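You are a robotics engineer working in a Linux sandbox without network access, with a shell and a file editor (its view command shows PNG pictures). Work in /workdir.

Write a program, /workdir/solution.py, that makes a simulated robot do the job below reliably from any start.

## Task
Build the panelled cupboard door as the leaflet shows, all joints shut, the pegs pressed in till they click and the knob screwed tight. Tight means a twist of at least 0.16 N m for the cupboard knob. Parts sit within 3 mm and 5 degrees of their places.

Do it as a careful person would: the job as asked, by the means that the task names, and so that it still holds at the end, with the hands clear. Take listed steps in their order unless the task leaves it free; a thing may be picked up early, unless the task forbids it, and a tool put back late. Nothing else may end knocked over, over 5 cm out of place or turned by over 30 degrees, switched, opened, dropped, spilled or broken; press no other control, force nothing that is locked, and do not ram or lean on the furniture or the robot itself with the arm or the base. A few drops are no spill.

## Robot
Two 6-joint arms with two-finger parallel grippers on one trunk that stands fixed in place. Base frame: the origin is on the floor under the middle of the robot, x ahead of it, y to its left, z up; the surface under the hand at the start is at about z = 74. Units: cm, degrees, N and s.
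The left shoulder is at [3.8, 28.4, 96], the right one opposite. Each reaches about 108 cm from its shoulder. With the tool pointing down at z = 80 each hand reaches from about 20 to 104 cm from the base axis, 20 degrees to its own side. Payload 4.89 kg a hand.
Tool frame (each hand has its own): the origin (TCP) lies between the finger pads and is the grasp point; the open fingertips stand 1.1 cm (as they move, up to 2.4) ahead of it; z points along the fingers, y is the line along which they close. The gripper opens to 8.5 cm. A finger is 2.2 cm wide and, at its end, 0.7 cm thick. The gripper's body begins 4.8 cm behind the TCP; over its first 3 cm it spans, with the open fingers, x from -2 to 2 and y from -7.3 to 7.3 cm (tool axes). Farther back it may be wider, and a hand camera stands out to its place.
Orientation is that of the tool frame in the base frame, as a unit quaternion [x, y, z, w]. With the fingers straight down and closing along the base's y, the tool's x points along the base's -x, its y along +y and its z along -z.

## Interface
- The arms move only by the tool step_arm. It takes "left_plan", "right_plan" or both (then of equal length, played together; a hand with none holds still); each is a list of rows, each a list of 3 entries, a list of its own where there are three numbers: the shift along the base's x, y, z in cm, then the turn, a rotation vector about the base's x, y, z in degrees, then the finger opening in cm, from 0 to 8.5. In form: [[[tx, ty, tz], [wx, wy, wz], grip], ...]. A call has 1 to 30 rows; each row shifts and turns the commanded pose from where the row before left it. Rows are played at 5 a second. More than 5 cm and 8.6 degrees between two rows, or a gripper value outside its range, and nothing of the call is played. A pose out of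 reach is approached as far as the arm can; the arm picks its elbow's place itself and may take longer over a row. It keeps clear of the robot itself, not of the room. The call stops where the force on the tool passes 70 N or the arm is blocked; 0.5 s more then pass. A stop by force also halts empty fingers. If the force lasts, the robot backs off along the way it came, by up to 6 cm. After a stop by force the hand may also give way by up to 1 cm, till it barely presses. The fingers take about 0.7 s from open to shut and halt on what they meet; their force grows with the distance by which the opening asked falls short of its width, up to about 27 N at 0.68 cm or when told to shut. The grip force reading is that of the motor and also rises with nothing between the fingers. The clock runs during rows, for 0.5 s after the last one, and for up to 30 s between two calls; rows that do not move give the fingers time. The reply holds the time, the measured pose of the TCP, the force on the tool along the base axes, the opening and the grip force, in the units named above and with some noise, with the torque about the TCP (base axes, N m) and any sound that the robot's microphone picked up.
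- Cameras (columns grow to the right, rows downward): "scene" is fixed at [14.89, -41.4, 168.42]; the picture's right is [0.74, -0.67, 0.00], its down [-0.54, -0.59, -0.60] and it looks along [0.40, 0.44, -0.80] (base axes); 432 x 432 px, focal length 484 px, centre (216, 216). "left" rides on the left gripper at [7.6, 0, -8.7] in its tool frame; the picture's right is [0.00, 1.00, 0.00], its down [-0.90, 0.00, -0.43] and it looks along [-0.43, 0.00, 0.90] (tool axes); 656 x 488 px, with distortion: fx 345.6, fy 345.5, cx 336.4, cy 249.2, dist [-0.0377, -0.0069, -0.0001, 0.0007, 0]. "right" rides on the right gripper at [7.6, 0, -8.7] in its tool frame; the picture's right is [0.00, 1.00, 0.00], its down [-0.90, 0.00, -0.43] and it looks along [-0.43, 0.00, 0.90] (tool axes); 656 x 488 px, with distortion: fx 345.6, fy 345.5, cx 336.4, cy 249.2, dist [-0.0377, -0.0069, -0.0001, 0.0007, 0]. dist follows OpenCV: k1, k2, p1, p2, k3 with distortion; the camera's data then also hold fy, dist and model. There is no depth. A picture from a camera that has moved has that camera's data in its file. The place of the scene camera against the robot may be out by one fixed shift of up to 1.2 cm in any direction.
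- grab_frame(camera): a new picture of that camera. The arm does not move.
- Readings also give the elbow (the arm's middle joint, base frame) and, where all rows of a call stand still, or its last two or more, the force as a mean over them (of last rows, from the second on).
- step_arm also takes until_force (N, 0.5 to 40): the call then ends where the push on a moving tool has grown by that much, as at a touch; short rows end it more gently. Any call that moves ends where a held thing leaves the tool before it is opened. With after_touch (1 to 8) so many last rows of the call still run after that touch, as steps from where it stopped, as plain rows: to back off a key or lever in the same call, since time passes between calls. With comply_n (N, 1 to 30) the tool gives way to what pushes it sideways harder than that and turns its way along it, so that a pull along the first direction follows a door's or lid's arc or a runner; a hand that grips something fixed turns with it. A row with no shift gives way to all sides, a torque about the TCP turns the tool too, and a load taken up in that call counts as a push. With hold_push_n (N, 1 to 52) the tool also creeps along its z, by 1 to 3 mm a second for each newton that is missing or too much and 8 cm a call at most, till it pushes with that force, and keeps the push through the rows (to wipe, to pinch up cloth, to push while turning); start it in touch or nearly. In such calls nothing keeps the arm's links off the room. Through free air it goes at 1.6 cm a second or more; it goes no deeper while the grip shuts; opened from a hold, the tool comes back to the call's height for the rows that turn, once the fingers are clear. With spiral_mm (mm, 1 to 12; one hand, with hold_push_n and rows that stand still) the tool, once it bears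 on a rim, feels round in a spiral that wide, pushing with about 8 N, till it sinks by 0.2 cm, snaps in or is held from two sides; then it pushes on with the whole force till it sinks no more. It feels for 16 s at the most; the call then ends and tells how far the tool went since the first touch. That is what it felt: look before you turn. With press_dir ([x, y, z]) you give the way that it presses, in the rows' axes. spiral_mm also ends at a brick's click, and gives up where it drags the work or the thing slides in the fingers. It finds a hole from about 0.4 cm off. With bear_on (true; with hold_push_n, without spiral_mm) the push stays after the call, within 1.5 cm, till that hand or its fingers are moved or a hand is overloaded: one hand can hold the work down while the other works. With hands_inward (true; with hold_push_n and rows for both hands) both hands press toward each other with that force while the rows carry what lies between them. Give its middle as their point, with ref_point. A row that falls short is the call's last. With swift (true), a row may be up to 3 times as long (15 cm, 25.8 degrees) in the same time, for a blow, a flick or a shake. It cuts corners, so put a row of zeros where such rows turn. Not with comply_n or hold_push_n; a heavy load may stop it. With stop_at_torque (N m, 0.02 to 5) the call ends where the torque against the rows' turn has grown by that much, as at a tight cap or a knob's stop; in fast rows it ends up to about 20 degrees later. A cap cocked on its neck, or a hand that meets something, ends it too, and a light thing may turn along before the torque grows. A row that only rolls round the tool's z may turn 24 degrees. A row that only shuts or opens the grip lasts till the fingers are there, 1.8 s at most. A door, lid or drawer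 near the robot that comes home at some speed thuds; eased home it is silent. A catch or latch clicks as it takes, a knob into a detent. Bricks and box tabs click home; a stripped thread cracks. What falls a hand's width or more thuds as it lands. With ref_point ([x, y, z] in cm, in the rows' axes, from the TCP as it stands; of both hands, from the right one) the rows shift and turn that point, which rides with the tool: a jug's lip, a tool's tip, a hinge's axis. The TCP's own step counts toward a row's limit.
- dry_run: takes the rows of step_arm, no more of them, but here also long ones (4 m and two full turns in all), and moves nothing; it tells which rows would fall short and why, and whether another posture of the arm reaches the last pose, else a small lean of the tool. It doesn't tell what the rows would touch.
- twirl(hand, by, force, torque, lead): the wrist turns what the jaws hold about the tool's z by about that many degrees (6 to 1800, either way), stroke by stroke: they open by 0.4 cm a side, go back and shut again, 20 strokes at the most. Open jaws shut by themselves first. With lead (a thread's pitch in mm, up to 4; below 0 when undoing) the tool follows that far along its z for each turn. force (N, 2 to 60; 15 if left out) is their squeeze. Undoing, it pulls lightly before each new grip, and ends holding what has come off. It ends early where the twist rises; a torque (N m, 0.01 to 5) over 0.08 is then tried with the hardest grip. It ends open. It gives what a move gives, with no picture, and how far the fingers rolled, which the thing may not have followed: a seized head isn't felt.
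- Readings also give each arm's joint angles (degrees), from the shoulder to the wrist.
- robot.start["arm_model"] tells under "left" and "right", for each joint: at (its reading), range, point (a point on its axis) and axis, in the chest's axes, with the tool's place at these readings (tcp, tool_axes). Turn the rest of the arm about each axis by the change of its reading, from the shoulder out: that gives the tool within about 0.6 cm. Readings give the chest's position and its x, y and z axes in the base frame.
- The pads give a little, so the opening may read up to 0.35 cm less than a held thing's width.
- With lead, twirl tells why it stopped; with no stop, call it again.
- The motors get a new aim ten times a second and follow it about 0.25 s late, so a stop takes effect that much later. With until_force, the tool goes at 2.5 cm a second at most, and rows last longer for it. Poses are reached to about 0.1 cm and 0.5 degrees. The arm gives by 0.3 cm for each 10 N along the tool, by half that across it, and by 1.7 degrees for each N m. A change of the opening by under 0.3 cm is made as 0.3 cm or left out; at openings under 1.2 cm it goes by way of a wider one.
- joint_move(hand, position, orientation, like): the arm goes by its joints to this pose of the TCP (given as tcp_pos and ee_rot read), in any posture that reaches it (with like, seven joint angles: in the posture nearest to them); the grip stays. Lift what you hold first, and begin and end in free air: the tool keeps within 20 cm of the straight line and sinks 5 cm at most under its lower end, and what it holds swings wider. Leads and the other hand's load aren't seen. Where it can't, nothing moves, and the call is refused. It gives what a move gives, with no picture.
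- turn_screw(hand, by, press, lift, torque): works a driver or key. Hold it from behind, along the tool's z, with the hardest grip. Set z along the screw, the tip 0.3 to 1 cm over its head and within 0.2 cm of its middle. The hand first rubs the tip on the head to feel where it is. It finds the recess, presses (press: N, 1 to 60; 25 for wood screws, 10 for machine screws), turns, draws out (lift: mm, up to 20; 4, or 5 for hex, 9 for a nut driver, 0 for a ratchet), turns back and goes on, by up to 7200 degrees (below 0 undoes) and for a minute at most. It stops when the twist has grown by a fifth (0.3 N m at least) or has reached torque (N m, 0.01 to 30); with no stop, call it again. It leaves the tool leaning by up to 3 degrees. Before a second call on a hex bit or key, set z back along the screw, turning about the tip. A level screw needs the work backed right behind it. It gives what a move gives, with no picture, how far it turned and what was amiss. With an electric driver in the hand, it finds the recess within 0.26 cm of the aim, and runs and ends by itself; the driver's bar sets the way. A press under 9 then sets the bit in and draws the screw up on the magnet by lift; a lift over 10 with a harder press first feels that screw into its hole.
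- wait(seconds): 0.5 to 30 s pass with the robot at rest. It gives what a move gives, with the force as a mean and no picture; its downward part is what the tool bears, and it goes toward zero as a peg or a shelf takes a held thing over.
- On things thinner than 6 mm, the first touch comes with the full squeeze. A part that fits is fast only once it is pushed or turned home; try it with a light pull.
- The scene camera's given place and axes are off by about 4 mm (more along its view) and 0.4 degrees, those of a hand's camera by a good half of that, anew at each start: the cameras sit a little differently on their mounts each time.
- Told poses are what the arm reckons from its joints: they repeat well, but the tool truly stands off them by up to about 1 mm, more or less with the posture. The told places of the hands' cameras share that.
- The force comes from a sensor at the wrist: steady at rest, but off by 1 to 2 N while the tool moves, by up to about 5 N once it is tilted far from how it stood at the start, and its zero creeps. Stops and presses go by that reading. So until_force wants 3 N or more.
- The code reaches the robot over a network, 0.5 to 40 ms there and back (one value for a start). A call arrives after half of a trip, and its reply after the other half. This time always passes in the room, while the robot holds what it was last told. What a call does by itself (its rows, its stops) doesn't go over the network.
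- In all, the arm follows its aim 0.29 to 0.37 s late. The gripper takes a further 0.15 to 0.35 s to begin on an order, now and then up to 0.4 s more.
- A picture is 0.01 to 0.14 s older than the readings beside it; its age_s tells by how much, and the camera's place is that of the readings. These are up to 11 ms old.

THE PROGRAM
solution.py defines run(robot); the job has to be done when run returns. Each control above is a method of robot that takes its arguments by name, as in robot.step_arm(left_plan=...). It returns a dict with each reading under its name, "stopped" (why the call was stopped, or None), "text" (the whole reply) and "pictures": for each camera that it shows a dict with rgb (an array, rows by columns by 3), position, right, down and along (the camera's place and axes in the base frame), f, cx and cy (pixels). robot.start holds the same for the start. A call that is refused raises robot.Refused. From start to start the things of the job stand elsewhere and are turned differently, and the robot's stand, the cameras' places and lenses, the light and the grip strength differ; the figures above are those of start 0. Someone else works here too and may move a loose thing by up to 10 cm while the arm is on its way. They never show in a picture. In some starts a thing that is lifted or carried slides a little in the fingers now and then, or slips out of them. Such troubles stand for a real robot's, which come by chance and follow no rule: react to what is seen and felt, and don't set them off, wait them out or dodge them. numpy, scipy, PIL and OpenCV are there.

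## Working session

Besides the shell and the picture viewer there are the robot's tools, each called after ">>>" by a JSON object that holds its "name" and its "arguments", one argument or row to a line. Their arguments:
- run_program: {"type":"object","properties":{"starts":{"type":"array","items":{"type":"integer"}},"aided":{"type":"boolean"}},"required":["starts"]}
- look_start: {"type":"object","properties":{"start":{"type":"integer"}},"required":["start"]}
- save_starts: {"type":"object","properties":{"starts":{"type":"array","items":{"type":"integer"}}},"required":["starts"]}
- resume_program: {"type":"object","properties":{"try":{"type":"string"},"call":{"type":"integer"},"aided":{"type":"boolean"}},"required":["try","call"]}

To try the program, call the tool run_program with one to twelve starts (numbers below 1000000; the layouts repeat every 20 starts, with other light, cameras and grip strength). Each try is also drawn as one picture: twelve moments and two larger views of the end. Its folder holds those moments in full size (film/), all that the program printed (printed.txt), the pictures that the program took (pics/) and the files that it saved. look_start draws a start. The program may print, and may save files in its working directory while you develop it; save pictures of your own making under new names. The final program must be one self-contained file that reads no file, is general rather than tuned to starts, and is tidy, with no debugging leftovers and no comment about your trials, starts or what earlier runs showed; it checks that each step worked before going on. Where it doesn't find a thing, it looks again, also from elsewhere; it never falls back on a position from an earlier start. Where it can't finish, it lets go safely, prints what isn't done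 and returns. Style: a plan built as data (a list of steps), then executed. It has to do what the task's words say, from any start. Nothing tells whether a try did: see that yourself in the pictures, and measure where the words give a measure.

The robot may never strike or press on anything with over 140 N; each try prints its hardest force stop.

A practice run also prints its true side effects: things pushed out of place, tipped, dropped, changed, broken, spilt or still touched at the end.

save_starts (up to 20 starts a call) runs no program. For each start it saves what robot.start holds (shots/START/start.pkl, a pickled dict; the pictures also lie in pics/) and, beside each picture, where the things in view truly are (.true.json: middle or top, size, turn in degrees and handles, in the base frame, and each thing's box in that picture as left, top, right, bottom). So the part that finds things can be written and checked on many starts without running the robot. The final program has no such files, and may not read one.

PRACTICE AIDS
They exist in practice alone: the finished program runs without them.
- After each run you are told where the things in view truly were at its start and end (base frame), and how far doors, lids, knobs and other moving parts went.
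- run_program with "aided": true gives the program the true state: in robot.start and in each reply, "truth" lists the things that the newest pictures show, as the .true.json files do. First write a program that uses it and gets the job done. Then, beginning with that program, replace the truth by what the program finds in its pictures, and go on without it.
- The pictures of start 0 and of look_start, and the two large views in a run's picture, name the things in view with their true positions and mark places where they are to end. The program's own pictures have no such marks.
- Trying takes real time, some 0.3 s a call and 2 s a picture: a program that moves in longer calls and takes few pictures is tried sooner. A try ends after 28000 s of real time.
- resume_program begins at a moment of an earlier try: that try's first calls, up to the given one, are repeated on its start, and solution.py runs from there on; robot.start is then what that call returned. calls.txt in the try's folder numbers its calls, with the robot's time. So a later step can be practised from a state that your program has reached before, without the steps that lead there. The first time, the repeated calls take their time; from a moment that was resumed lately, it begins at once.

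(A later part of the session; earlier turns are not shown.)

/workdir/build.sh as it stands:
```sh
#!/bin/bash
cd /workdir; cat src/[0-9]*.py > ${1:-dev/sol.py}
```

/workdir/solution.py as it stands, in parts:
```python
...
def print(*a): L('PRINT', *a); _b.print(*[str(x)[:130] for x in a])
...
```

>>> {"name": "resume_program", "arguments": {
  "try": "041_start71",
  "call": 463,
  "aided": true
}}

```text
start 71: the program ran to its end; ended at 1031 s after 95 calls; force stops 0; side effects: none; picture: runs/051_start71/film.png
truly, at the start (base frame, cm): hinge stile middle [73.3, -8.2, 75.3], turned -94.0 degrees; knob stile middle [61.1, -47.3, 75.9], turned 176.0 degrees; end rail middle [52.6, 18.0, 75.3], turned 101.0 degrees; dark middle rail middle [51.9, 31.2, 75.3], turned -70.0 degrees; end rail middle [51.9, 4.4, 75.3], turned 56.0 degrees; raised panel middle [74.0, 24.6, 75.3], turned 49.0 degrees; raised panel middle [53.2, -36.2, 75.3], turned -86.0 degrees; joint peg middle [66.1, -32.5, 76.9], turned -84.0 degrees; joint peg middle [66.5, -36.1, 76.9], turned -84.0 degrees; joint peg middle [66.8, -39.7, 76.9], turned -84.0 degrees; joint peg middle [69.7, -32.1, 76.9], turned -84.0 degrees; joint peg middle [70.0, -35.7, 76.9], turned -84.0 degrees; joint peg middle [70.4, -39.3, 76.9], turned -84.0 degrees; cupboard knob middle [65.5, -10.3, 75.6], turned 18.0 degrees; joint peg block middle [68.3, -35.9, 75.0], turned -84.0 degrees; door leaflet middle [88.9, -8.0, 87.3], turned -90.0 degrees
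truly, at the end (base frame, cm): hinge stile middle [74.5, -8.2, 75.3], turned -90.0 degrees; knob stile middle [58.1, -8.2, 75.9], turned 90.0 degrees; end rail middle [66.3, -20.7, 75.3], turned -90.0 degrees; dark middle rail middle [66.3, -8.2, 75.3], turned -90.0 degrees; end rail middle [66.3, 4.3, 75.3], turned 90.0 degrees; raised panel middle [66.4, -14.4, 75.3], turned 90.0 degrees; raised panel middle [66.4, -2.0, 75.3], turned -90.0 degrees; joint peg middle [66.1, -32.5, 76.9], turned -84.0 degrees; joint peg middle [66.7, -35.8, 77.0], turned -86.0 degrees; joint peg middle [66.9, -39.7, 76.9], turned -84.0 degrees; joint peg middle [69.7, -32.1, 76.9], turned -84.0 degrees; joint peg middle [70.1, -35.7, 76.9], turned -84.0 degrees; joint peg middle [70.4, -39.3, 76.9], turned -84.0 degrees; cupboard knob middle [61.2, 14.8, 75.4], turned 91.0 degrees; joint peg block middle [68.3, -35.9, 75.0], turned -84.0 degrees
knob stile: resumed after a drop
The door is built.
```

>>> {"name": "resume_program", "arguments": {
  "try": "041_start67",
  "call": 506,
  "aided": true
}}

```text
start 67: the program ran to its end; ended at 1108 s after 83 calls; force stops 0; side effects: none; picture: runs/052_start67/film.png
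truly, at the start (base frame, cm): hinge stile middle [82.1, 4.9, 75.3], turned -91.0 degrees; knob stile middle [71.3, -42.8, 75.9], turned -176.0 degrees; end rail middle [73.9, 36.5, 75.3], turned -83.0 degrees; dark middle rail middle [65.9, 26.6, 75.3], turned 68.0 degrees; end rail middle [67.3, 9.1, 75.3], turned 51.0 degrees; raised panel middle [93.9, 40.4, 75.3], turned 175.0 degrees; raised panel middle [66.0, -27.9, 75.3], turned -15.0 degrees; joint peg middle [79.3, -16.3, 76.9], turned -84.0 degrees; joint peg middle [79.7, -19.9, 76.9], turned -84.0 degrees; joint peg middle [80.1, -23.5, 76.9], turned -84.0 degrees; joint peg middle [82.9, -15.9, 76.9], turned -84.0 degrees; joint peg middle [83.3, -19.5, 76.9], turned -84.0 degrees; joint peg middle [83.6, -23.1, 76.9], turned -84.0 degrees; cupboard knob middle [71.2, -2.4, 75.6], turned 166.0 degrees; joint peg block middle [81.5, -19.7, 75.0], turned -84.0 degrees; door leaflet middle [99.6, 3.2, 87.3], turned -89.0 degrees
truly, at the end (base frame, cm): hinge stile middle [84.5, 4.8, 75.3], turned -90.0 degrees; knob stile middle [68.1, 4.8, 75.9], turned 90.0 degrees; end rail middle [76.3, -7.7, 75.3], turned -90.0 degrees; dark middle rail middle [76.3, 4.8, 75.3], turned 90.0 degrees; end rail middle [76.3, 17.3, 75.3], turned 90.0 degrees; raised panel middle [76.4, -1.5, 75.3], turned 90.0 degrees; raised panel middle [76.4, 11.1, 75.3], turned -90.0 degrees; joint peg middle [79.3, -16.3, 76.9], turned -84.0 degrees; joint peg middle [79.7, -19.9, 76.9], turned -84.0 degrees; joint peg middle [80.1, -23.5, 76.9], turned -84.0 degrees; joint peg middle [82.9, -15.9, 76.9], turned -84.0 degrees; joint peg middle [83.3, -19.5, 76.9], turned -84.0 degrees; joint peg middle [83.6, -23.1, 76.9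], turned -84.0 degrees; cupboard knob middle [72.6, -18.0, 75.6], turned 166.0 degrees
knob stile: resumed after a drop
The door is built.
```

View /workdir/runs/049_start60/film.png

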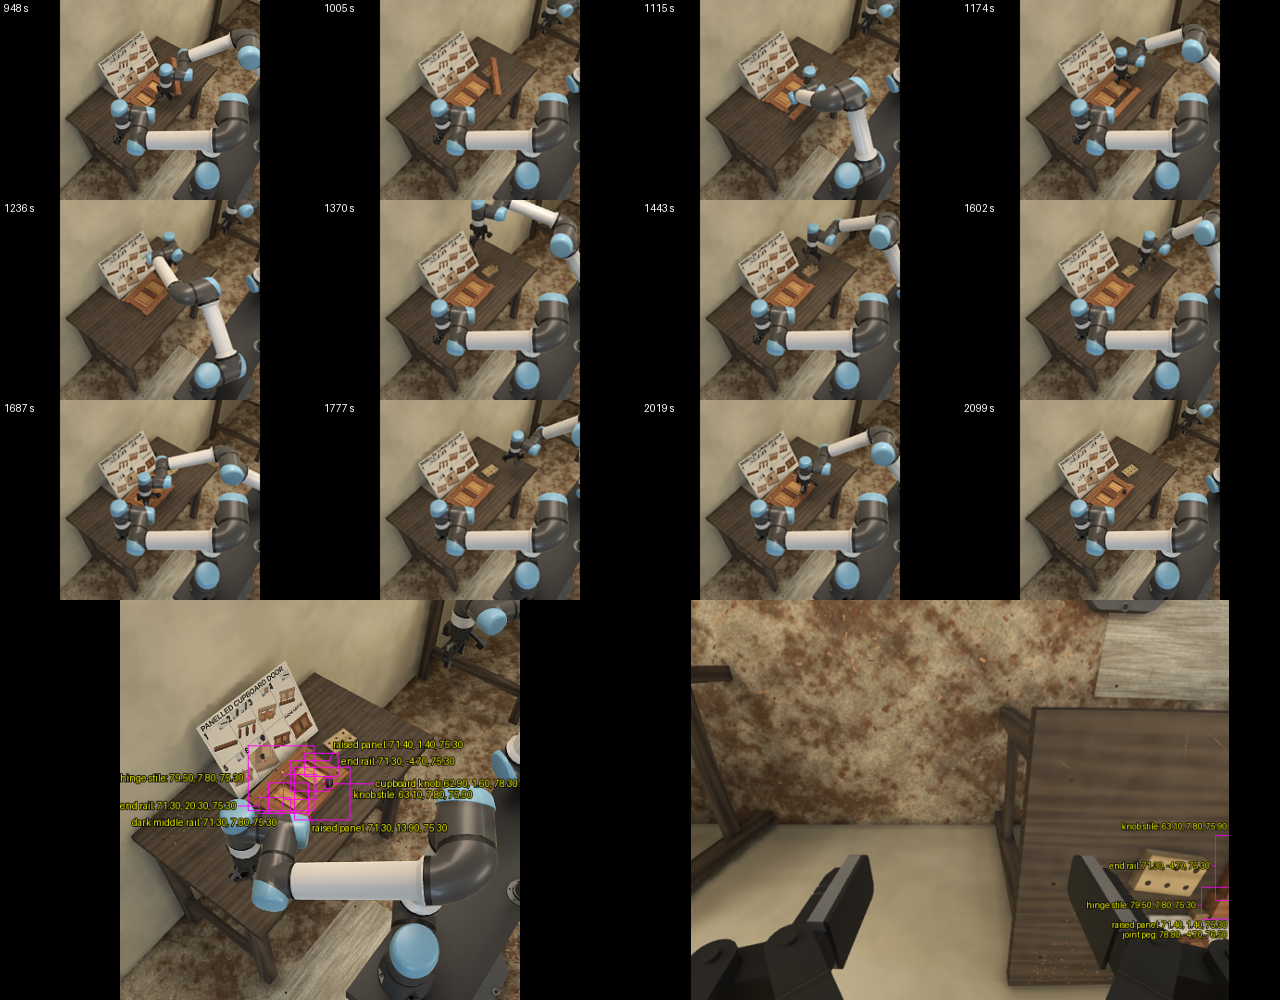

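```bash
cd /workdir; ./build.sh solution.py; cp -r src dev/src_052; awk 'length>120' solution.py | wc -l; python3 -m pyflakes solution.py 2>&1 | head; python3 -c "
import ast,re
s=open('solution.py').read(); t=ast.parse(s)
names=[n.name for n in ast.walk(t) if isinstance(n,(ast.FunctionDef,ast.ClassDef))]+[x.id for n in t.body if isinstance(n,ast.Assign) for tg in n.targets for x in ast.walk(tg) if isinstance(x,ast.Name)]
print([n for n in names if len(re.findall(r'\b%s\b'%n,s))<2])"; grep -n -i -E "truth|open\(|debug|TODO|pickle|start [0-9]" solution.py; grep -n "#" solution.py | grep -v -- "-----"; md5sum solution.py; wc -l solution.py
```

```text
0
python3.13: No module named pyflakes
[]
31:    boxes: tuple                # concentric: half length, half width, bottom, top
32:    holes: tuple = ()           # x, y, z, radius
33:    colour: tuple = (0, 0, 0)   # against the table's: log brightness, log red/green, log green/blue
34:    symmetry: int = 360         # the least turn that leaves it the same
35:    floors: tuple = (.5,)       # heights for the fingertips, the best first
36:    shifts: tuple = (0,)        # distances of the grip from the middle
37:    lean: int = 30              # the most that the tool may lean
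38:    tilt: float = 0             # how far it has fallen over, head toward -x
83:SOCKET = .8  # the level of a peg's tip in the block
85:PEG_HEAD = replace(PEG, boxes=((0, 0, 0, 0),), floors=(4.75,))  # for the shut fingers
87:                for size, shift in ((0, .85), (8, .7), (16, .45), (24, .25)) for skew in (size, -size)}  # by their turn
350:BLOOM = .035  # how far beyond its true place a bright edge shows
503:KNOB_PROFILE = np.array([(1.1, 3.2), (1.47, 2.8), (1.35, 1.6), (.9, 0)])  # radius, height
578:# A peg is (middle, axis from tip to head). Its outline has rows of (way along the axis, radius, direction in the
579:# picture), first for its two flanks, then for its head and its tapered tip.
707:# A tool pose is (x, y, z, yaw, lean, bank). At yaw 0 the camera is on the robot's side of the fingers; a lean tips
708:# the fingers away from the camera, about the line along which they close, and a bank takes that line off the level.
aa03cc4d97cd9059d52fbe768f3a4937  solution.py
1762 solution.py
```

>>> {"name": "run_program", "arguments": {
  "starts": [112,113,114,115,116,117,118,119,120,121,122,123]
}}

```text
start 112: the program ran to its end; ended at 1355 s after 625 calls; force stops 0; side effects: none; picture: runs/053_start112/film.png
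truly, at the start (base frame, cm): hinge stile middle [88.6, 2.9, 75.3], turned -93.0 degrees; knob stile middle [79.7, -37.5, 75.9], turned -173.0 degrees; end rail middle [63.2, 1.4, 75.3], turned 4.0 degrees; dark middle rail middle [66.8, 29.5, 75.3], turned -69.0 degrees; end rail middle [92.1, 39.1, 75.3], turned -115.0 degrees; raised panel middle [72.9, 11.6, 75.3], turned -176.0 degrees; raised panel middle [66.5, -23.8, 75.3], turned -173.0 degrees; joint peg middle [82.0, -17.3, 76.9], turned -105.0 degrees; joint peg middle [81.1, -20.7, 76.9], turned -105.0 degrees; joint peg middle [80.2, -24.2, 76.9], turned -105.0 degrees; joint peg middle [85.5, -18.2, 76.9], turned -105.0 degrees; joint peg middle [84.6, -21.7, 76.9], turned -105.0 degrees; joint peg middle [83.7, -25.1, 76.9], turned -105.0 degrees; cupboard knob middle [76.0, -4.4, 75.6], turned 108.0 degrees; joint peg block middle [82.8, -21.2, 75.0], turned -105.0 degrees
truly, at the end (base frame, cm): hinge stile middle [89.5, 3.1, 75.3], turned -90.0 degrees; knob stile middle [73.1, 3.0, 75.9], turned 90.0 degrees; end rail middle [81.3, 15.6, 75.3], turned 90.0 degrees; dark middle rail middle [81.3, 3.1, 75.3], turned -90.0 degrees; end rail middle [81.3, -9.4, 75.3], turned -90.0 degrees; raised panel middle [81.2, 9.4, 75.3], turned -90.0 degrees; raised panel middle [81.3, -3.1, 75.3], turned -90.0 degrees; joint peg middle [88.8, 15.6, 76.5], turned -59.0 degrees; joint peg middle [73.8, 15.5, 76.5], turned -120.0 degrees; joint peg middle [73.8, 3.0, 76.5], turned -72.0 degrees; joint peg middle [88.8, 3.1, 76.5], turned -118.0 degrees; joint peg middle [88.8, -9.4, 76.5], turned -50.0 degrees; joint peg middle [73.8, -9.5, 76.5], turned -90.0 degrees; cupboard knob middle [72.9,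 -3.2, 78.3], turned 9.0 degrees
right rail: the fingers shut to 0.0 cm, which is not the knob
right rail: something lies where the end rail was to be set down
right rail: the fingers shut to 0.0 cm, which is not the end rail
The door is built.

start 113: the program ran to its end; ended at 1163 s after 552 calls; force stops 0; side effects: none; picture: runs/053_start113/film.png
truly, at the start (base frame, cm): hinge stile middle [79.0, -5.4, 75.3], turned -88.0 degrees; knob stile middle [85.0, -43.7, 75.9], turned 169.0 degrees; end rail middle [67.3, 27.3, 75.3], turned -46.0 degrees; dark middle rail middle [69.1, 8.4, 75.3], turned -180.0 degrees; end rail middle [52.5, 29.0, 75.3], turned 11.0 degrees; raised panel middle [84.7, 31.9, 75.3], turned 140.0 degrees; raised panel middle [56.7, -26.0, 75.3], turned -85.0 degrees; joint peg middle [75.9, -27.4, 76.9], turned -94.0 degrees; joint peg middle [75.6, -31.0, 76.9], turned -94.0 degrees; joint peg middle [75.4, -34.6, 76.9], turned -94.0 degrees; joint peg middle [79.5, -27.7, 76.9], turned -94.0 degrees; joint peg middle [79.2, -31.3, 76.9], turned -94.0 degrees; joint peg middle [79.0, -34.8, 76.9], turned -94.0 degrees; cupboard knob middle [59.2, -12.8, 75.6], turned 164.0 degrees; joint peg block middle [77.4, -31.1, 75.0], turned -94.0 degrees
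truly, at the end (base frame, cm): hinge stile middle [79.5, -5.8, 75.3], turned -90.0 degrees; knob stile middle [63.1, -5.8, 75.9], turned 90.0 degrees; end rail middle [71.3, 6.7, 75.3], turned 90.0 degrees; dark middle rail middle [71.3, -5.8, 75.3], turned -90.0 degrees; end rail middle [71.3, -18.3, 75.3], turned -90.0 degrees; raised panel middle [71.4, -11.9, 75.3], turned 90.0 degrees; raised panel middle [71.3, 0.4, 75.3], turned -90.0 degrees; joint peg middle [78.8, 6.7, 76.5], turned -60.0 degrees; joint peg middle [63.8, -5.8, 76.5], turned -75.0 degrees; joint peg middle [78.8, -5.8, 76.5], turned -133.0 degrees; joint peg middle [78.8, -18.3, 76.5], turned -74.0 degrees; joint peg middle [63.8, -18.3, 76.5], turned -75.0 degrees; cupboard knob middle [62.9, -12.1, 78.3], turned 166.0 degrees
right rail: the fingers shut to 0.0 cm, which is not the knob
middle rail: stopped in row 7 (right hand): the held thing left the tool; the commanded pose is now the measured one
The door is built.

start 114: the program ran to its end; ended at 1168 s after 561 calls; force stops 0; side effects: none; picture: runs/053_start114/film.png
truly, at the start (base frame, cm): hinge stile middle [65.1, 4.3, 75.3], turned -1.0 degrees; knob stile middle [82.6, -43.4, 75.9], turned -11.0 degrees; end rail middle [69.6, 12.1, 75.3], turned 88.0 degrees; dark middle rail middle [61.1, 24.1, 75.3], turned -90.0 degrees; end rail middle [72.0, 37.7, 75.3], turned -93.0 degrees; raised panel middle [78.3, 27.0, 75.3], turned 87.0 degrees; raised panel middle [61.3, -21.9, 75.3], turned 169.0 degrees; joint peg middle [76.3, -22.6, 76.9], turned -110.0 degrees; joint peg middle [75.0, -26.0, 76.9], turned -110.0 degrees; joint peg middle [73.8, -29.4, 76.9], turned -110.0 degrees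; joint peg middle [79.6, -23.8, 76.9], turned -110.0 degrees; joint peg middle [78.4, -27.2, 76.9], turned -110.0 degrees; joint peg middle [77.2, -30.6, 76.9], turned -110.0 degrees; cupboard knob middle [75.2, -5.7, 75.6], turned -52.0 degrees; joint peg block middle [76.7, -26.6, 75.0], turned -110.0 degrees
truly, at the end (base frame, cm): hinge stile middle [79.5, -2.4, 75.3], turned -90.0 degrees; knob stile middle [63.1, -2.4, 75.9], turned 90.0 degrees; end rail middle [71.3, 10.1, 75.3], turned 90.0 degrees; dark middle rail middle [71.3, -2.4, 75.3], turned -90.0 degrees; end rail middle [71.3, -14.9, 75.3], turned -90.0 degrees; raised panel middle [71.3, 3.9, 75.3], turned 90.0 degrees; raised panel middle [71.4, -8.5, 75.3], turned 90.0 degrees; joint peg middle [78.8, -14.9, 76.5], turned -75.0 degrees; joint peg middle [78.8, -2.4, 76.5], turned -135.0 degrees; joint peg middle [63.8, -14.9, 76.5], turned -89.0 degrees; cupboard knob middle [62.9, -8.7, 78.3], turned -45.0 degrees
left rail: the end rail is not seen where it lay
The door is built.

start 115: the program ran to its end; ended at 1072 s after 513 calls; force stops 0; side effects: none; picture: runs/053_start115/film.png
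truly, at the start (base frame, cm): hinge stile middle [80.8, 5.5, 75.3], turned 86.0 degrees; knob stile middle [74.3, -35.0, 75.9], turned 9.0 degrees; end rail middle [64.5, -3.4, 75.3], turned -135.0 degrees; dark middle rail middle [70.0, 35.8, 75.3], turned -93.0 degrees; end rail middle [64.9, 16.1, 75.3], turned 166.0 degrees; raised panel middle [74.1, 47.6, 75.3], turned 66.0 degrees; raised panel middle [63.1, -18.1, 75.3], turned 86.0 degrees; joint peg middle [82.4, -17.4, 76.9], turned -91.0 degrees; joint peg middle [82.3, -21.0, 76.9], turned -91.0 degrees; joint peg middle [82.3, -24.6, 76.9], turned -91.0 degrees; joint peg middle [86.0, -17.5, 76.9], turned -91.0 degrees; joint peg middle [85.9, -21.1, 76.9], turned -91.0 degrees; joint peg middle [85.9, -24.7, 76.9], turned -91.0 degrees; cupboard knob middle [102.9, -20.2, 75.6], turned 165.0 degrees
truly, at the end (base frame, cm): hinge stile middle [84.5, 5.8, 75.3], turned -90.0 degrees; knob stile middle [68.1, 5.8, 75.9], turned 90.0 degrees; end rail middle [76.3, -6.7, 75.3], turned -90.0 degrees; dark middle rail middle [76.3, 5.8, 75.3], turned -90.0 degrees; end rail middle [76.3, 18.3, 75.3], turned 90.0 degrees; raised panel middle [76.4, -0.5, 75.3], turned 90.0 degrees; raised panel middle [76.3, 12.1, 75.3], turned 90.0 degrees; joint peg middle [83.8, 18.3, 76.5], turned -57.0 degrees; joint peg middle [83.8, -6.7, 76.5], turned -75.0 degrees; joint peg middle [68.8, -6.7, 76.5], turned -75.0 degrees
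The door is built.

start 116: the program ran to its end; ended at 980 s after 453 calls; force stops 0; side effects: none; picture: runs/053_start116/film.png
truly, at the start (base frame, cm): hinge stile middle [83.1, -0.2, 75.3], turned -93.0 degrees; knob stile middle [69.6, -24.6, 75.9], turned 86.0 degrees; end rail middle [64.2, 16.3, 75.3], turned 45.0 degrees; dark middle rail middle [64.6, 31.6, 75.3], turned -107.0 degrees; end rail middle [62.3, 43.3, 75.3], turned -103.0 degrees; raised panel middle [83.1, 34.1, 75.3], turned 8.0 degrees; raised panel middle [70.3, -0.1, 75.3], turned -72.0 degrees; joint peg middle [80.8, -26.6, 76.9], turned -69.0 degrees; joint peg middle [82.1, -30.0, 76.9], turned -69.0 degrees; joint peg middle [83.4, -33.3, 76.9], turned -69.0 degrees; joint peg middle [84.2, -25.3, 76.9], turned -69.0 degrees; joint peg middle [85.5, -28.7, 76.9], turned -69.0 degrees; joint peg middle [86.7, -32.1, 76.9], turned -69.0 degrees; cupboard knob middle [62.2, -20.4, 75.6], turned 131.0 degrees; joint peg block middle [83.8, -29.3, 75.0], turned -69.0 degrees
truly, at the end (base frame, cm): hinge stile middle [84.4, -0.9, 75.3], turned -90.0 degrees; knob stile middle [68.0, -1.0, 75.9], turned 91.0 degrees; end rail middle [76.1, 11.6, 75.3], turned 90.0 degrees; dark middle rail middle [76.2, -0.9, 75.3], turned -90.0 degrees; end rail middle [76.3, -13.4, 75.3], turned -90.0 degrees; raised panel middle [76.3, 5.3, 75.3], turned 90.0 degrees; raised panel middle [76.4, -7.0, 75.3], turned -90.0 degrees; joint peg middle [83.7, -0.9, 76.5], turned -15.0 degrees; joint peg middle [68.5, 11.5, 76.5], turned 0.0 degrees; joint peg middle [68.7, -1.0, 76.5], turned -29.0 degrees; joint peg middle [83.7, 11.6, 76.5], turned -60.0 degrees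; joint peg middle [83.8, -13.4, 76.5], turned -75.0 degrees; joint peg middle [68.8, -13.5, 76.5], turned -44.0 degrees; cupboard knob middle [67.8, -7.3, 78.3], turned 148.0 degrees
The door is built.

start 117: the program ran to its end; ended at 1048 s after 507 calls; force stops 0; side effects: none; picture: runs/053_start117/film.png
truly, at the start (base frame, cm): hinge stile middle [74.7, 0.4, 75.3], turned -87.0 degrees; knob stile middle [70.5, -39.1, 75.9], turned 13.0 degrees; end rail middle [58.8, 18.1, 75.3], turned -58.0 degrees; dark middle rail middle [63.1, 34.0, 75.3], turned -58.0 degrees; end rail middle [62.5, 47.8, 75.3], turned -110.0 degrees; raised panel middle [88.6, 37.6, 75.3], turned 12.0 degrees; raised panel middle [57.5, -12.1, 75.3], turned 61.0 degrees; joint peg middle [72.6, -21.4, 76.9], turned -108.0 degrees; joint peg middle [71.4, -24.8, 76.9], turned -108.0 degrees; joint peg middle [70.3, -28.2, 76.9], turned -108.0 degrees; joint peg middle [76.0, -22.5, 76.9], turned -108.0 degrees; joint peg middle [74.9, -25.9, 76.9], turned -108.0 degrees; joint peg middle [73.7, -29.3, 76.9], turned -108.0 degrees; cupboard knob middle [63.0, -26.0, 75.6], turned -44.0 degrees; joint peg block middle [73.2, -25.3, 75.0], turned -108.0 degrees
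truly, at the end (base frame, cm): hinge stile middle [79.5, 0.2, 75.3], turned -90.0 degrees; knob stile middle [63.1, 0.3, 75.9], turned 90.0 degrees; end rail middle [71.3, 12.8, 75.3], turned 90.0 degrees; dark middle rail middle [71.3, 0.3, 75.3], turned -90.0 degrees; end rail middle [71.3, -12.2, 75.3], turned -90.0 degrees; raised panel middle [71.4, -6.1, 75.3], turned 90.0 degrees; raised panel middle [71.3, 6.4, 75.3], turned -90.0 degrees; joint peg middle [78.8, 12.7, 76.5], turned -60.0 degrees; joint peg middle [63.8, 12.8, 76.5], turned -120.0 degrees; joint peg middle [63.8, 0.3, 76.5], turned -76.0 degrees; joint peg middle [78.8, 0.2, 76.5], turned -135.0 degrees; joint peg middle [78.8, -12.3, 76.5], turned -75.0 degrees; joint peg middle [63.8, -12.2, 76.5], turned -32.0 degrees; cupboard knob middle [62.9, -6.0, 78.3], turned -17.0 degrees
right peg of the knob stile: stopped in row 4 (right hand): the held thing left the tool; the commanded pose is now the measured one
The door is built.

start 118: the program ran to its end; ended at 1001 s after 478 calls; force stops 0; side effects: none; picture: runs/053_start118/film.png
truly, at the start (base frame, cm): hinge stile middle [56.5, -0.2, 75.3], turned -125.0 degrees; knob stile middle [67.8, -42.3, 75.9], turned 176.0 degrees; end rail middle [61.6, 21.1, 75.3], turned 106.0 degrees; dark middle rail middle [46.9, 29.9, 75.3], turned 169.0 degrees; end rail middle [55.7, 46.3, 75.3], turned -80.0 degrees; raised panel middle [77.8, 36.1, 75.3], turned 128.0 degrees; raised panel middle [53.1, -28.4, 75.3], turned 31.0 degrees; joint peg middle [73.1, -25.0, 76.9], turned -125.0 degrees; joint peg middle [71.0, -28.0, 76.9], turned -125.0 degrees; joint peg middle [68.9, -30.9, 76.9], turned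 -125.0 degrees; joint peg middle [76.0, -27.1, 76.9], turned -125.0 degrees; joint peg middle [73.9, -30.1, 76.9], turned -125.0 degrees; joint peg middle [71.8, -33.0, 76.9], turned -125.0 degrees; cupboard knob middle [83.3, -29.4, 75.6], turned -149.0 degrees; door leaflet middle [88.9, 2.0, 87.3], turned -90.0 degrees; joint peg block middle [72.4, -29.0, 75.0], turned -125.0 degrees
truly, at the end (base frame, cm): hinge stile middle [74.5, 1.7, 75.3], turned -90.0 degrees; knob stile middle [58.1, 1.7, 75.9], turned 90.0 degrees; end rail middle [66.3, 14.2, 75.3], turned 90.0 degrees; dark middle rail middle [66.3, 1.7, 75.3], turned 90.0 degrees; end rail middle [66.3, -10.8, 75.3], turned -90.0 degrees; raised panel middle [66.4, -4.5, 75.3], turned 90.0 degrees; raised panel middle [66.3, 7.9, 75.3], turned 90.0 degrees; joint peg middle [73.8, 14.2, 76.5], turned -59.0 degrees; joint peg middle [73.8, -10.8, 76.5], turned -121.0 degrees; joint peg middle [73.8, 1.7, 76.5], turned -120.0 degrees; joint peg middle [58.8, 1.7, 76.5], turned -120.0 degrees; joint peg middle [58.8, -10.8, 76.5], turned -105.0 degrees; cupboard knob middle [57.9, -4.5, 78.3], turned -124.0 degrees; joint peg block middle [72.4, -29.0, 75.0], turned -125.0 degrees
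right panel: the fingers met something on their way down to the panel
The door is built.

start 119: the program ran to its end; ended at 1016 s after 481 calls; force stops 0; side effects: none; picture: runs/053_start119/film.png
truly, at the start (base frame, cm): hinge stile middle [89.4, -8.0, 75.3], turned -90.0 degrees; knob stile middle [81.2, -49.8, 75.9], turned -167.0 degrees; end rail middle [81.4, -6.7, 75.3], turned -12.0 degrees; dark middle rail middle [68.0, -1.9, 75.3], turned -147.0 degrees; end rail middle [72.1, 33.9, 75.3], turned -97.0 degrees; raised panel middle [76.7, 17.2, 75.3], turned -36.0 degrees; raised panel middle [67.6, -24.7, 75.3], turned -5.0 degrees; joint peg middle [82.8, -30.9, 76.9], turned -116.0 degrees; joint peg middle [81.2, -34.1, 76.9], turned -116.0 degrees; joint peg middle [79.6, -37.4, 76.9], turned -116.0 degrees; joint peg middle [86.0, -32.5, 76.9], turned -116.0 degrees; joint peg middle [84.4, -35.7, 76.9], turned -116.0 degrees; joint peg middle [82.8, -39.0, 76.9], turned -116.0 degrees; cupboard knob middle [104.8, -35.6, 75.6], turned -167.0 degrees; joint peg block middle [82.8, -34.9, 75.0], turned -116.0 degrees; door leaflet middle [104.7, -6.3, 87.3], turned -91.0 degrees
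truly, at the end (base frame, cm): hinge stile middle [89.5, -7.8, 75.3], turned -90.0 degrees; knob stile middle [73.1, -7.9, 75.9], turned 90.0 degrees; end rail middle [81.3, -20.4, 75.3], turned -90.0 degrees; dark middle rail middle [81.3, -7.9, 75.3], turned -90.0 degrees; end rail middle [81.3, 4.6, 75.3], turned 90.0 degrees; raised panel middle [81.3, -1.7, 75.3], turned -90.0 degrees; raised panel middle [81.4, -14.1, 75.3], turned -90.0 degrees; joint peg middle [88.8, 4.7, 76.5], turned -14.0 degrees; joint peg middle [88.8, -20.3, 76.5], turned -91.0 degrees; joint peg middle [73.8, -7.9, 76.5], turned -90.0 degrees; joint peg middle [88.8, -7.8, 76.5], turned -136.0 degrees; joint peg middle [73.8, 4.6, 76.5], turned -120.0 degrees; joint peg middle [73.8, -20.4, 76.5], turned -105.0 degrees; cupboard knob middle [72.9, -14.2, 78.3], turned 4.0 degrees
The door is built.

start 120: the program ran to its end; ended at 1010 s after 482 calls; force stops 0; side effects: none; picture: runs/053_start120/film.png
truly, at the start (base frame, cm): hinge stile middle [66.2, 3.6, 75.3], turned -44.0 degrees; knob stile middle [77.8, -35.7, 75.9], turned 172.0 degrees; end rail middle [53.2, 44.4, 75.3], turned -160.0 degrees; dark middle rail middle [68.7, 46.3, 75.3], turned 14.0 degrees; end rail middle [60.1, 26.5, 75.3], turned 104.0 degrees; raised panel middle [82.0, 42.6, 75.3], turned -178.0 degrees; raised panel middle [57.3, -20.9, 75.3], turned -111.0 degrees; joint peg middle [71.5, -14.1, 76.9], turned -99.0 degrees; joint peg middle [70.9, -17.7, 76.9], turned -99.0 degrees; joint peg middle [70.3, -21.2, 76.9], turned -99.0 degrees; joint peg middle [75.0, -14.7, 76.9], turned -99.0 degrees; joint peg middle [74.5, -18.3, 76.9], turned -99.0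 degrees; joint peg middle [73.9, -21.8, 76.9], turned -99.0 degrees; cupboard knob middle [91.9, -24.3, 75.6], turned -133.0 degrees; joint peg block middle [72.7, -18.0, 75.0], turned -99.0 degrees
truly, at the end (base frame, cm): hinge stile middle [79.5, 6.9, 75.3], turned -90.0 degrees; knob stile middle [63.1, 7.0, 75.9], turned 90.0 degrees; end rail middle [71.3, -5.5, 75.3], turned -90.0 degrees; dark middle rail middle [71.3, 7.0, 75.3], turned -90.0 degrees; end rail middle [71.3, 19.5, 75.3], turned 90.0 degrees; raised panel middle [71.3, 0.8, 75.3], turned 90.0 degrees; raised panel middle [71.2, 13.2, 75.3], turned -90.0 degrees; joint peg middle [78.8, 19.4, 76.5], turned -90.0 degrees; joint peg middle [63.8, 19.5, 76.5], turned -106.0 degrees; joint peg middle [63.8, 7.0, 76.5], turned -74.0 degrees; joint peg middle [78.8, 6.9, 76.5], turned -45.0 degrees; joint peg middle [78.8, -5.6, 76.5], turned -76.0 degrees; joint peg middle [63.8, -5.5, 76.5], turned -90.0 degrees; cupboard knob middle [62.9, 0.8, 78.3], turned -166.0 degrees
The door is built.

start 121: the program ran to its end; ended at 992 s after 471 calls; force stops 0; side effects: none; picture: runs/053_start121/film.png
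truly, at the start (base frame, cm): hinge stile middle [82.0, 13.3, 75.3], turned -97.0 degrees; knob stile middle [84.2, -28.6, 75.9], turned 9.0 degrees; end rail middle [63.7, 32.1, 75.3], turned -135.0 degrees; dark middle rail middle [60.4, 52.5, 75.3], turned 171.0 degrees; end rail middle [77.8, 56.7, 75.3], turned -128.0 degrees; raised panel middle [80.8, 40.8, 75.3], turned 175.0 degrees; raised panel middle [66.5, 13.9, 75.3], turned 52.0 degrees; joint peg middle [64.3, -3.8, 76.9], turned -68.0 degrees; joint peg middle [65.7, -7.1, 76.9], turned -68.0 degrees; joint peg middle [67.1, -10.4, 76.9], turned -68.0 degrees; joint peg middle [67.7, -2.4, 76.9], turned -68.0 degrees; joint peg middle [69.0, -5.7, 76.9], turned -68.0 degrees; joint peg middle [70.4, -9.1, 76.9], turned -68.0 degrees; cupboard knob middle [62.1, -22.6, 75.6], turned 146.0 degrees; joint peg block middle [67.4, -6.4, 75.0], turned -68.0 degrees
truly, at the end (base frame, cm): hinge stile middle [84.5, 16.2, 75.3], turned -90.0 degrees; knob stile middle [68.1, 16.2, 75.9], turned 90.0 degrees; end rail middle [76.3, 28.7, 75.3], turned 90.0 degrees; dark middle rail middle [76.3, 16.2, 75.3], turned 90.0 degrees; end rail middle [76.3, 3.7, 75.3], turned -90.0 degrees; raised panel middle [76.3, 22.6, 75.3], turned 90.0 degrees; raised panel middle [76.2, 10.1, 75.3], turned 90.0 degrees; joint peg middle [68.8, 28.7, 76.5], turned -30.0 degrees; joint peg middle [68.8, 16.2, 76.5], turned -45.0 degrees; joint peg middle [68.8, 3.7, 76.5], turned -45.0 degrees; joint peg middle [83.8, 28.7, 76.5], turned -45.0 degrees; joint peg middle [83.8, 16.2, 76.5], turned -61.0 degrees; joint peg middle [83.8, 3.7, 76.5], turned -76.0 degrees; cupboard knob middle [67.9, 10.0, 78.3], turned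 178.0 degrees
The door is built.

start 122: the program ran to its end; ended at 1098 s after 498 calls; force stops 0; side effects: none; picture: runs/053_start122/film.png
truly, at the start (base frame, cm): hinge stile middle [68.0, -0.1, 75.3], turned -91.0 degrees; knob stile middle [57.0, -43.2, 75.9], turned -178.0 degrees; end rail middle [53.5, 2.8, 75.3], turned 144.0 degrees; dark middle rail middle [46.0, 22.6, 75.3], turned 33.0 degrees; end rail middle [48.7, 43.6, 75.3], turned -104.0 degrees; raised panel middle [80.0, 38.8, 75.3], turned -68.0 degrees; raised panel middle [49.2, -24.0, 75.3], turned -81.0 degrees; joint peg middle [69.0, -22.3, 76.9], turned -113.0 degrees; joint peg middle [67.5, -25.6, 76.9], turned -113.0 degrees; joint peg middle [66.1, -28.9, 76.9], turned -113.0 degrees; joint peg middle [72.3, -23.7, 76.9], turned -113.0 degrees; joint peg middle [70.9, -27.0, 76.9], turned -113.0 degrees; joint peg middle [69.4, -30.3, 76.9], turned -113.0 degrees; cupboard knob middle [46.2, -9.6, 75.6], turned 9.0 degrees; door leaflet middle [84.6, 3.1, 87.3], turned -90.0 degrees; joint peg block middle [69.2, -26.3, 75.0], turned -113.0 degrees
truly, at the end (base frame, cm): hinge stile middle [69.5, 0.2, 75.3], turned -90.0 degrees; knob stile middle [53.1, 0.3, 75.9], turned 90.0 degrees; end rail middle [61.3, 12.7, 75.3], turned 90.0 degrees; dark middle rail middle [61.3, 0.3, 75.3], turned 90.0 degrees; end rail middle [61.3, -12.2, 75.3], turned -90.0 degrees; raised panel middle [61.4, -5.8, 75.3], turned -90.0 degrees; raised panel middle [61.3, 6.6, 75.3], turned -90.0 degrees; joint peg middle [68.8, 12.7, 76.5], turned -60.0 degrees; joint peg middle [68.8, -12.3, 76.5], turned -76.0 degrees; joint peg middle [53.8, 0.3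, 76.5], turned -90.0 degrees; joint peg middle [68.8, 0.2, 76.5], turned -120.0 degrees; joint peg middle [53.8, 12.8, 76.5], turned -104.0 degrees; joint peg middle [53.8, -12.2, 76.5], turned -90.0 degrees; cupboard knob middle [52.9, -6.0, 78.3], turned 9.0 degrees; joint peg block middle [69.2, -26.3, 75.0], turned -113.0 degrees
right rail: the fingers met something on their way down to the end rail
The door is built.

start 123: the program ran to its end; ended at 1084 s after 492 calls; force stops 0; side effects: none; picture: runs/053_start123/film.png
truly, at the start (base frame, cm): hinge stile middle [77.5, 1.4, 75.3], turned -91.0 degrees; knob stile middle [72.1, -40.8, 75.9], turned 178.0 degrees; end rail middle [57.6, 21.6, 75.3], turned -116.0 degrees; dark middle rail middle [64.7, 36.9, 75.3], turned -100.0 degrees; end rail middle [63.5, 3.8, 75.3], turned 139.0 degrees; raised panel middle [74.4, 23.8, 75.3], turned 90.0 degrees; raised panel middle [64.3, -16.3, 75.3], turned -175.0 degrees; joint peg middle [76.2, -25.1, 76.9], turned -88.0 degrees; joint peg middle [76.3, -28.7, 76.9], turned -88.0 degrees; joint peg middle [76.5, -32.3, 76.9], turned -88.0 degrees; joint peg middle [79.8, -25.0, 76.9], turned -88.0 degrees; joint peg middle [79.9, -28.6, 76.9], turned -88.0 degrees; joint peg middle [80.1, -32.2, 76.9], turned -88.0 degrees; cupboard knob middle [50.8, -26.6, 75.6], turned -130.0 degrees; joint peg block middle [78.1, -28.7, 75.0], turned -88.0 degrees; door leaflet middle [93.9, -3.0, 87.3], turned -90.0 degrees
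truly, at the end (base frame, cm): hinge stile middle [79.5, 1.5, 75.3], turned -90.0 degrees; knob stile middle [63.1, 1.5, 75.9], turned 90.0 degrees; end rail middle [71.3, -11.0, 75.3], turned -90.0 degrees; dark middle rail middle [71.3, 1.5, 75.3], turned -90.0 degrees; end rail middle [71.3, 14.0, 75.3], turned 90.0 degrees; raised panel middle [71.2, 7.8, 75.3], turned 90.0 degrees; raised panel middle [71.4, -4.7, 75.3], turned 90.0 degrees; joint peg middle [78.8, 1.5, 76.5], turned -135.0 degrees; joint peg middle [63.8, 14.0, 76.5], turned 0.0 degrees; joint peg middle [78.8, 14.0, 76.5], turned -60.0 degrees; joint peg middle [78.8, -11.0, 76.5], turned -75.0 degrees; joint peg middle [63.8, -11.0, 76.5], turned -75.0 degrees
middle rail: the fingers met something on their way down to the dark rail
The door is built.
```

```bash
cd /workdir; cat > dev/ends.py <<'E'
import sys,glob,os,cv2,numpy as np
run=sys.argv[1]; tiles=[]
for d in sorted(glob.glob(f'/workdir/runs/{run}_start*'),key=lambda d:int(d.split('start')[-1])):
    f=max((f for f in glob.glob(d+'/pics/*.png')),key=lambda f:int(os.path.basename(f).split('_')[0]))
    im=cv2.imread(f)[60:400,100:580].copy(); cv2.putText(im,d.split('start')[-1],(5,24),0,.8,(0,255,255),2); tiles.append(im)
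tiles+=[tiles[0]*0]*(-len(tiles)%3)
cv2.imwrite('/workdir/view/a.png',np.vstack([np.hstack(tiles[i:i+3]) for i in range(0,len(tiles),3)]))
E
python3 dev/ends.py 053
```

```text
(no output)
```

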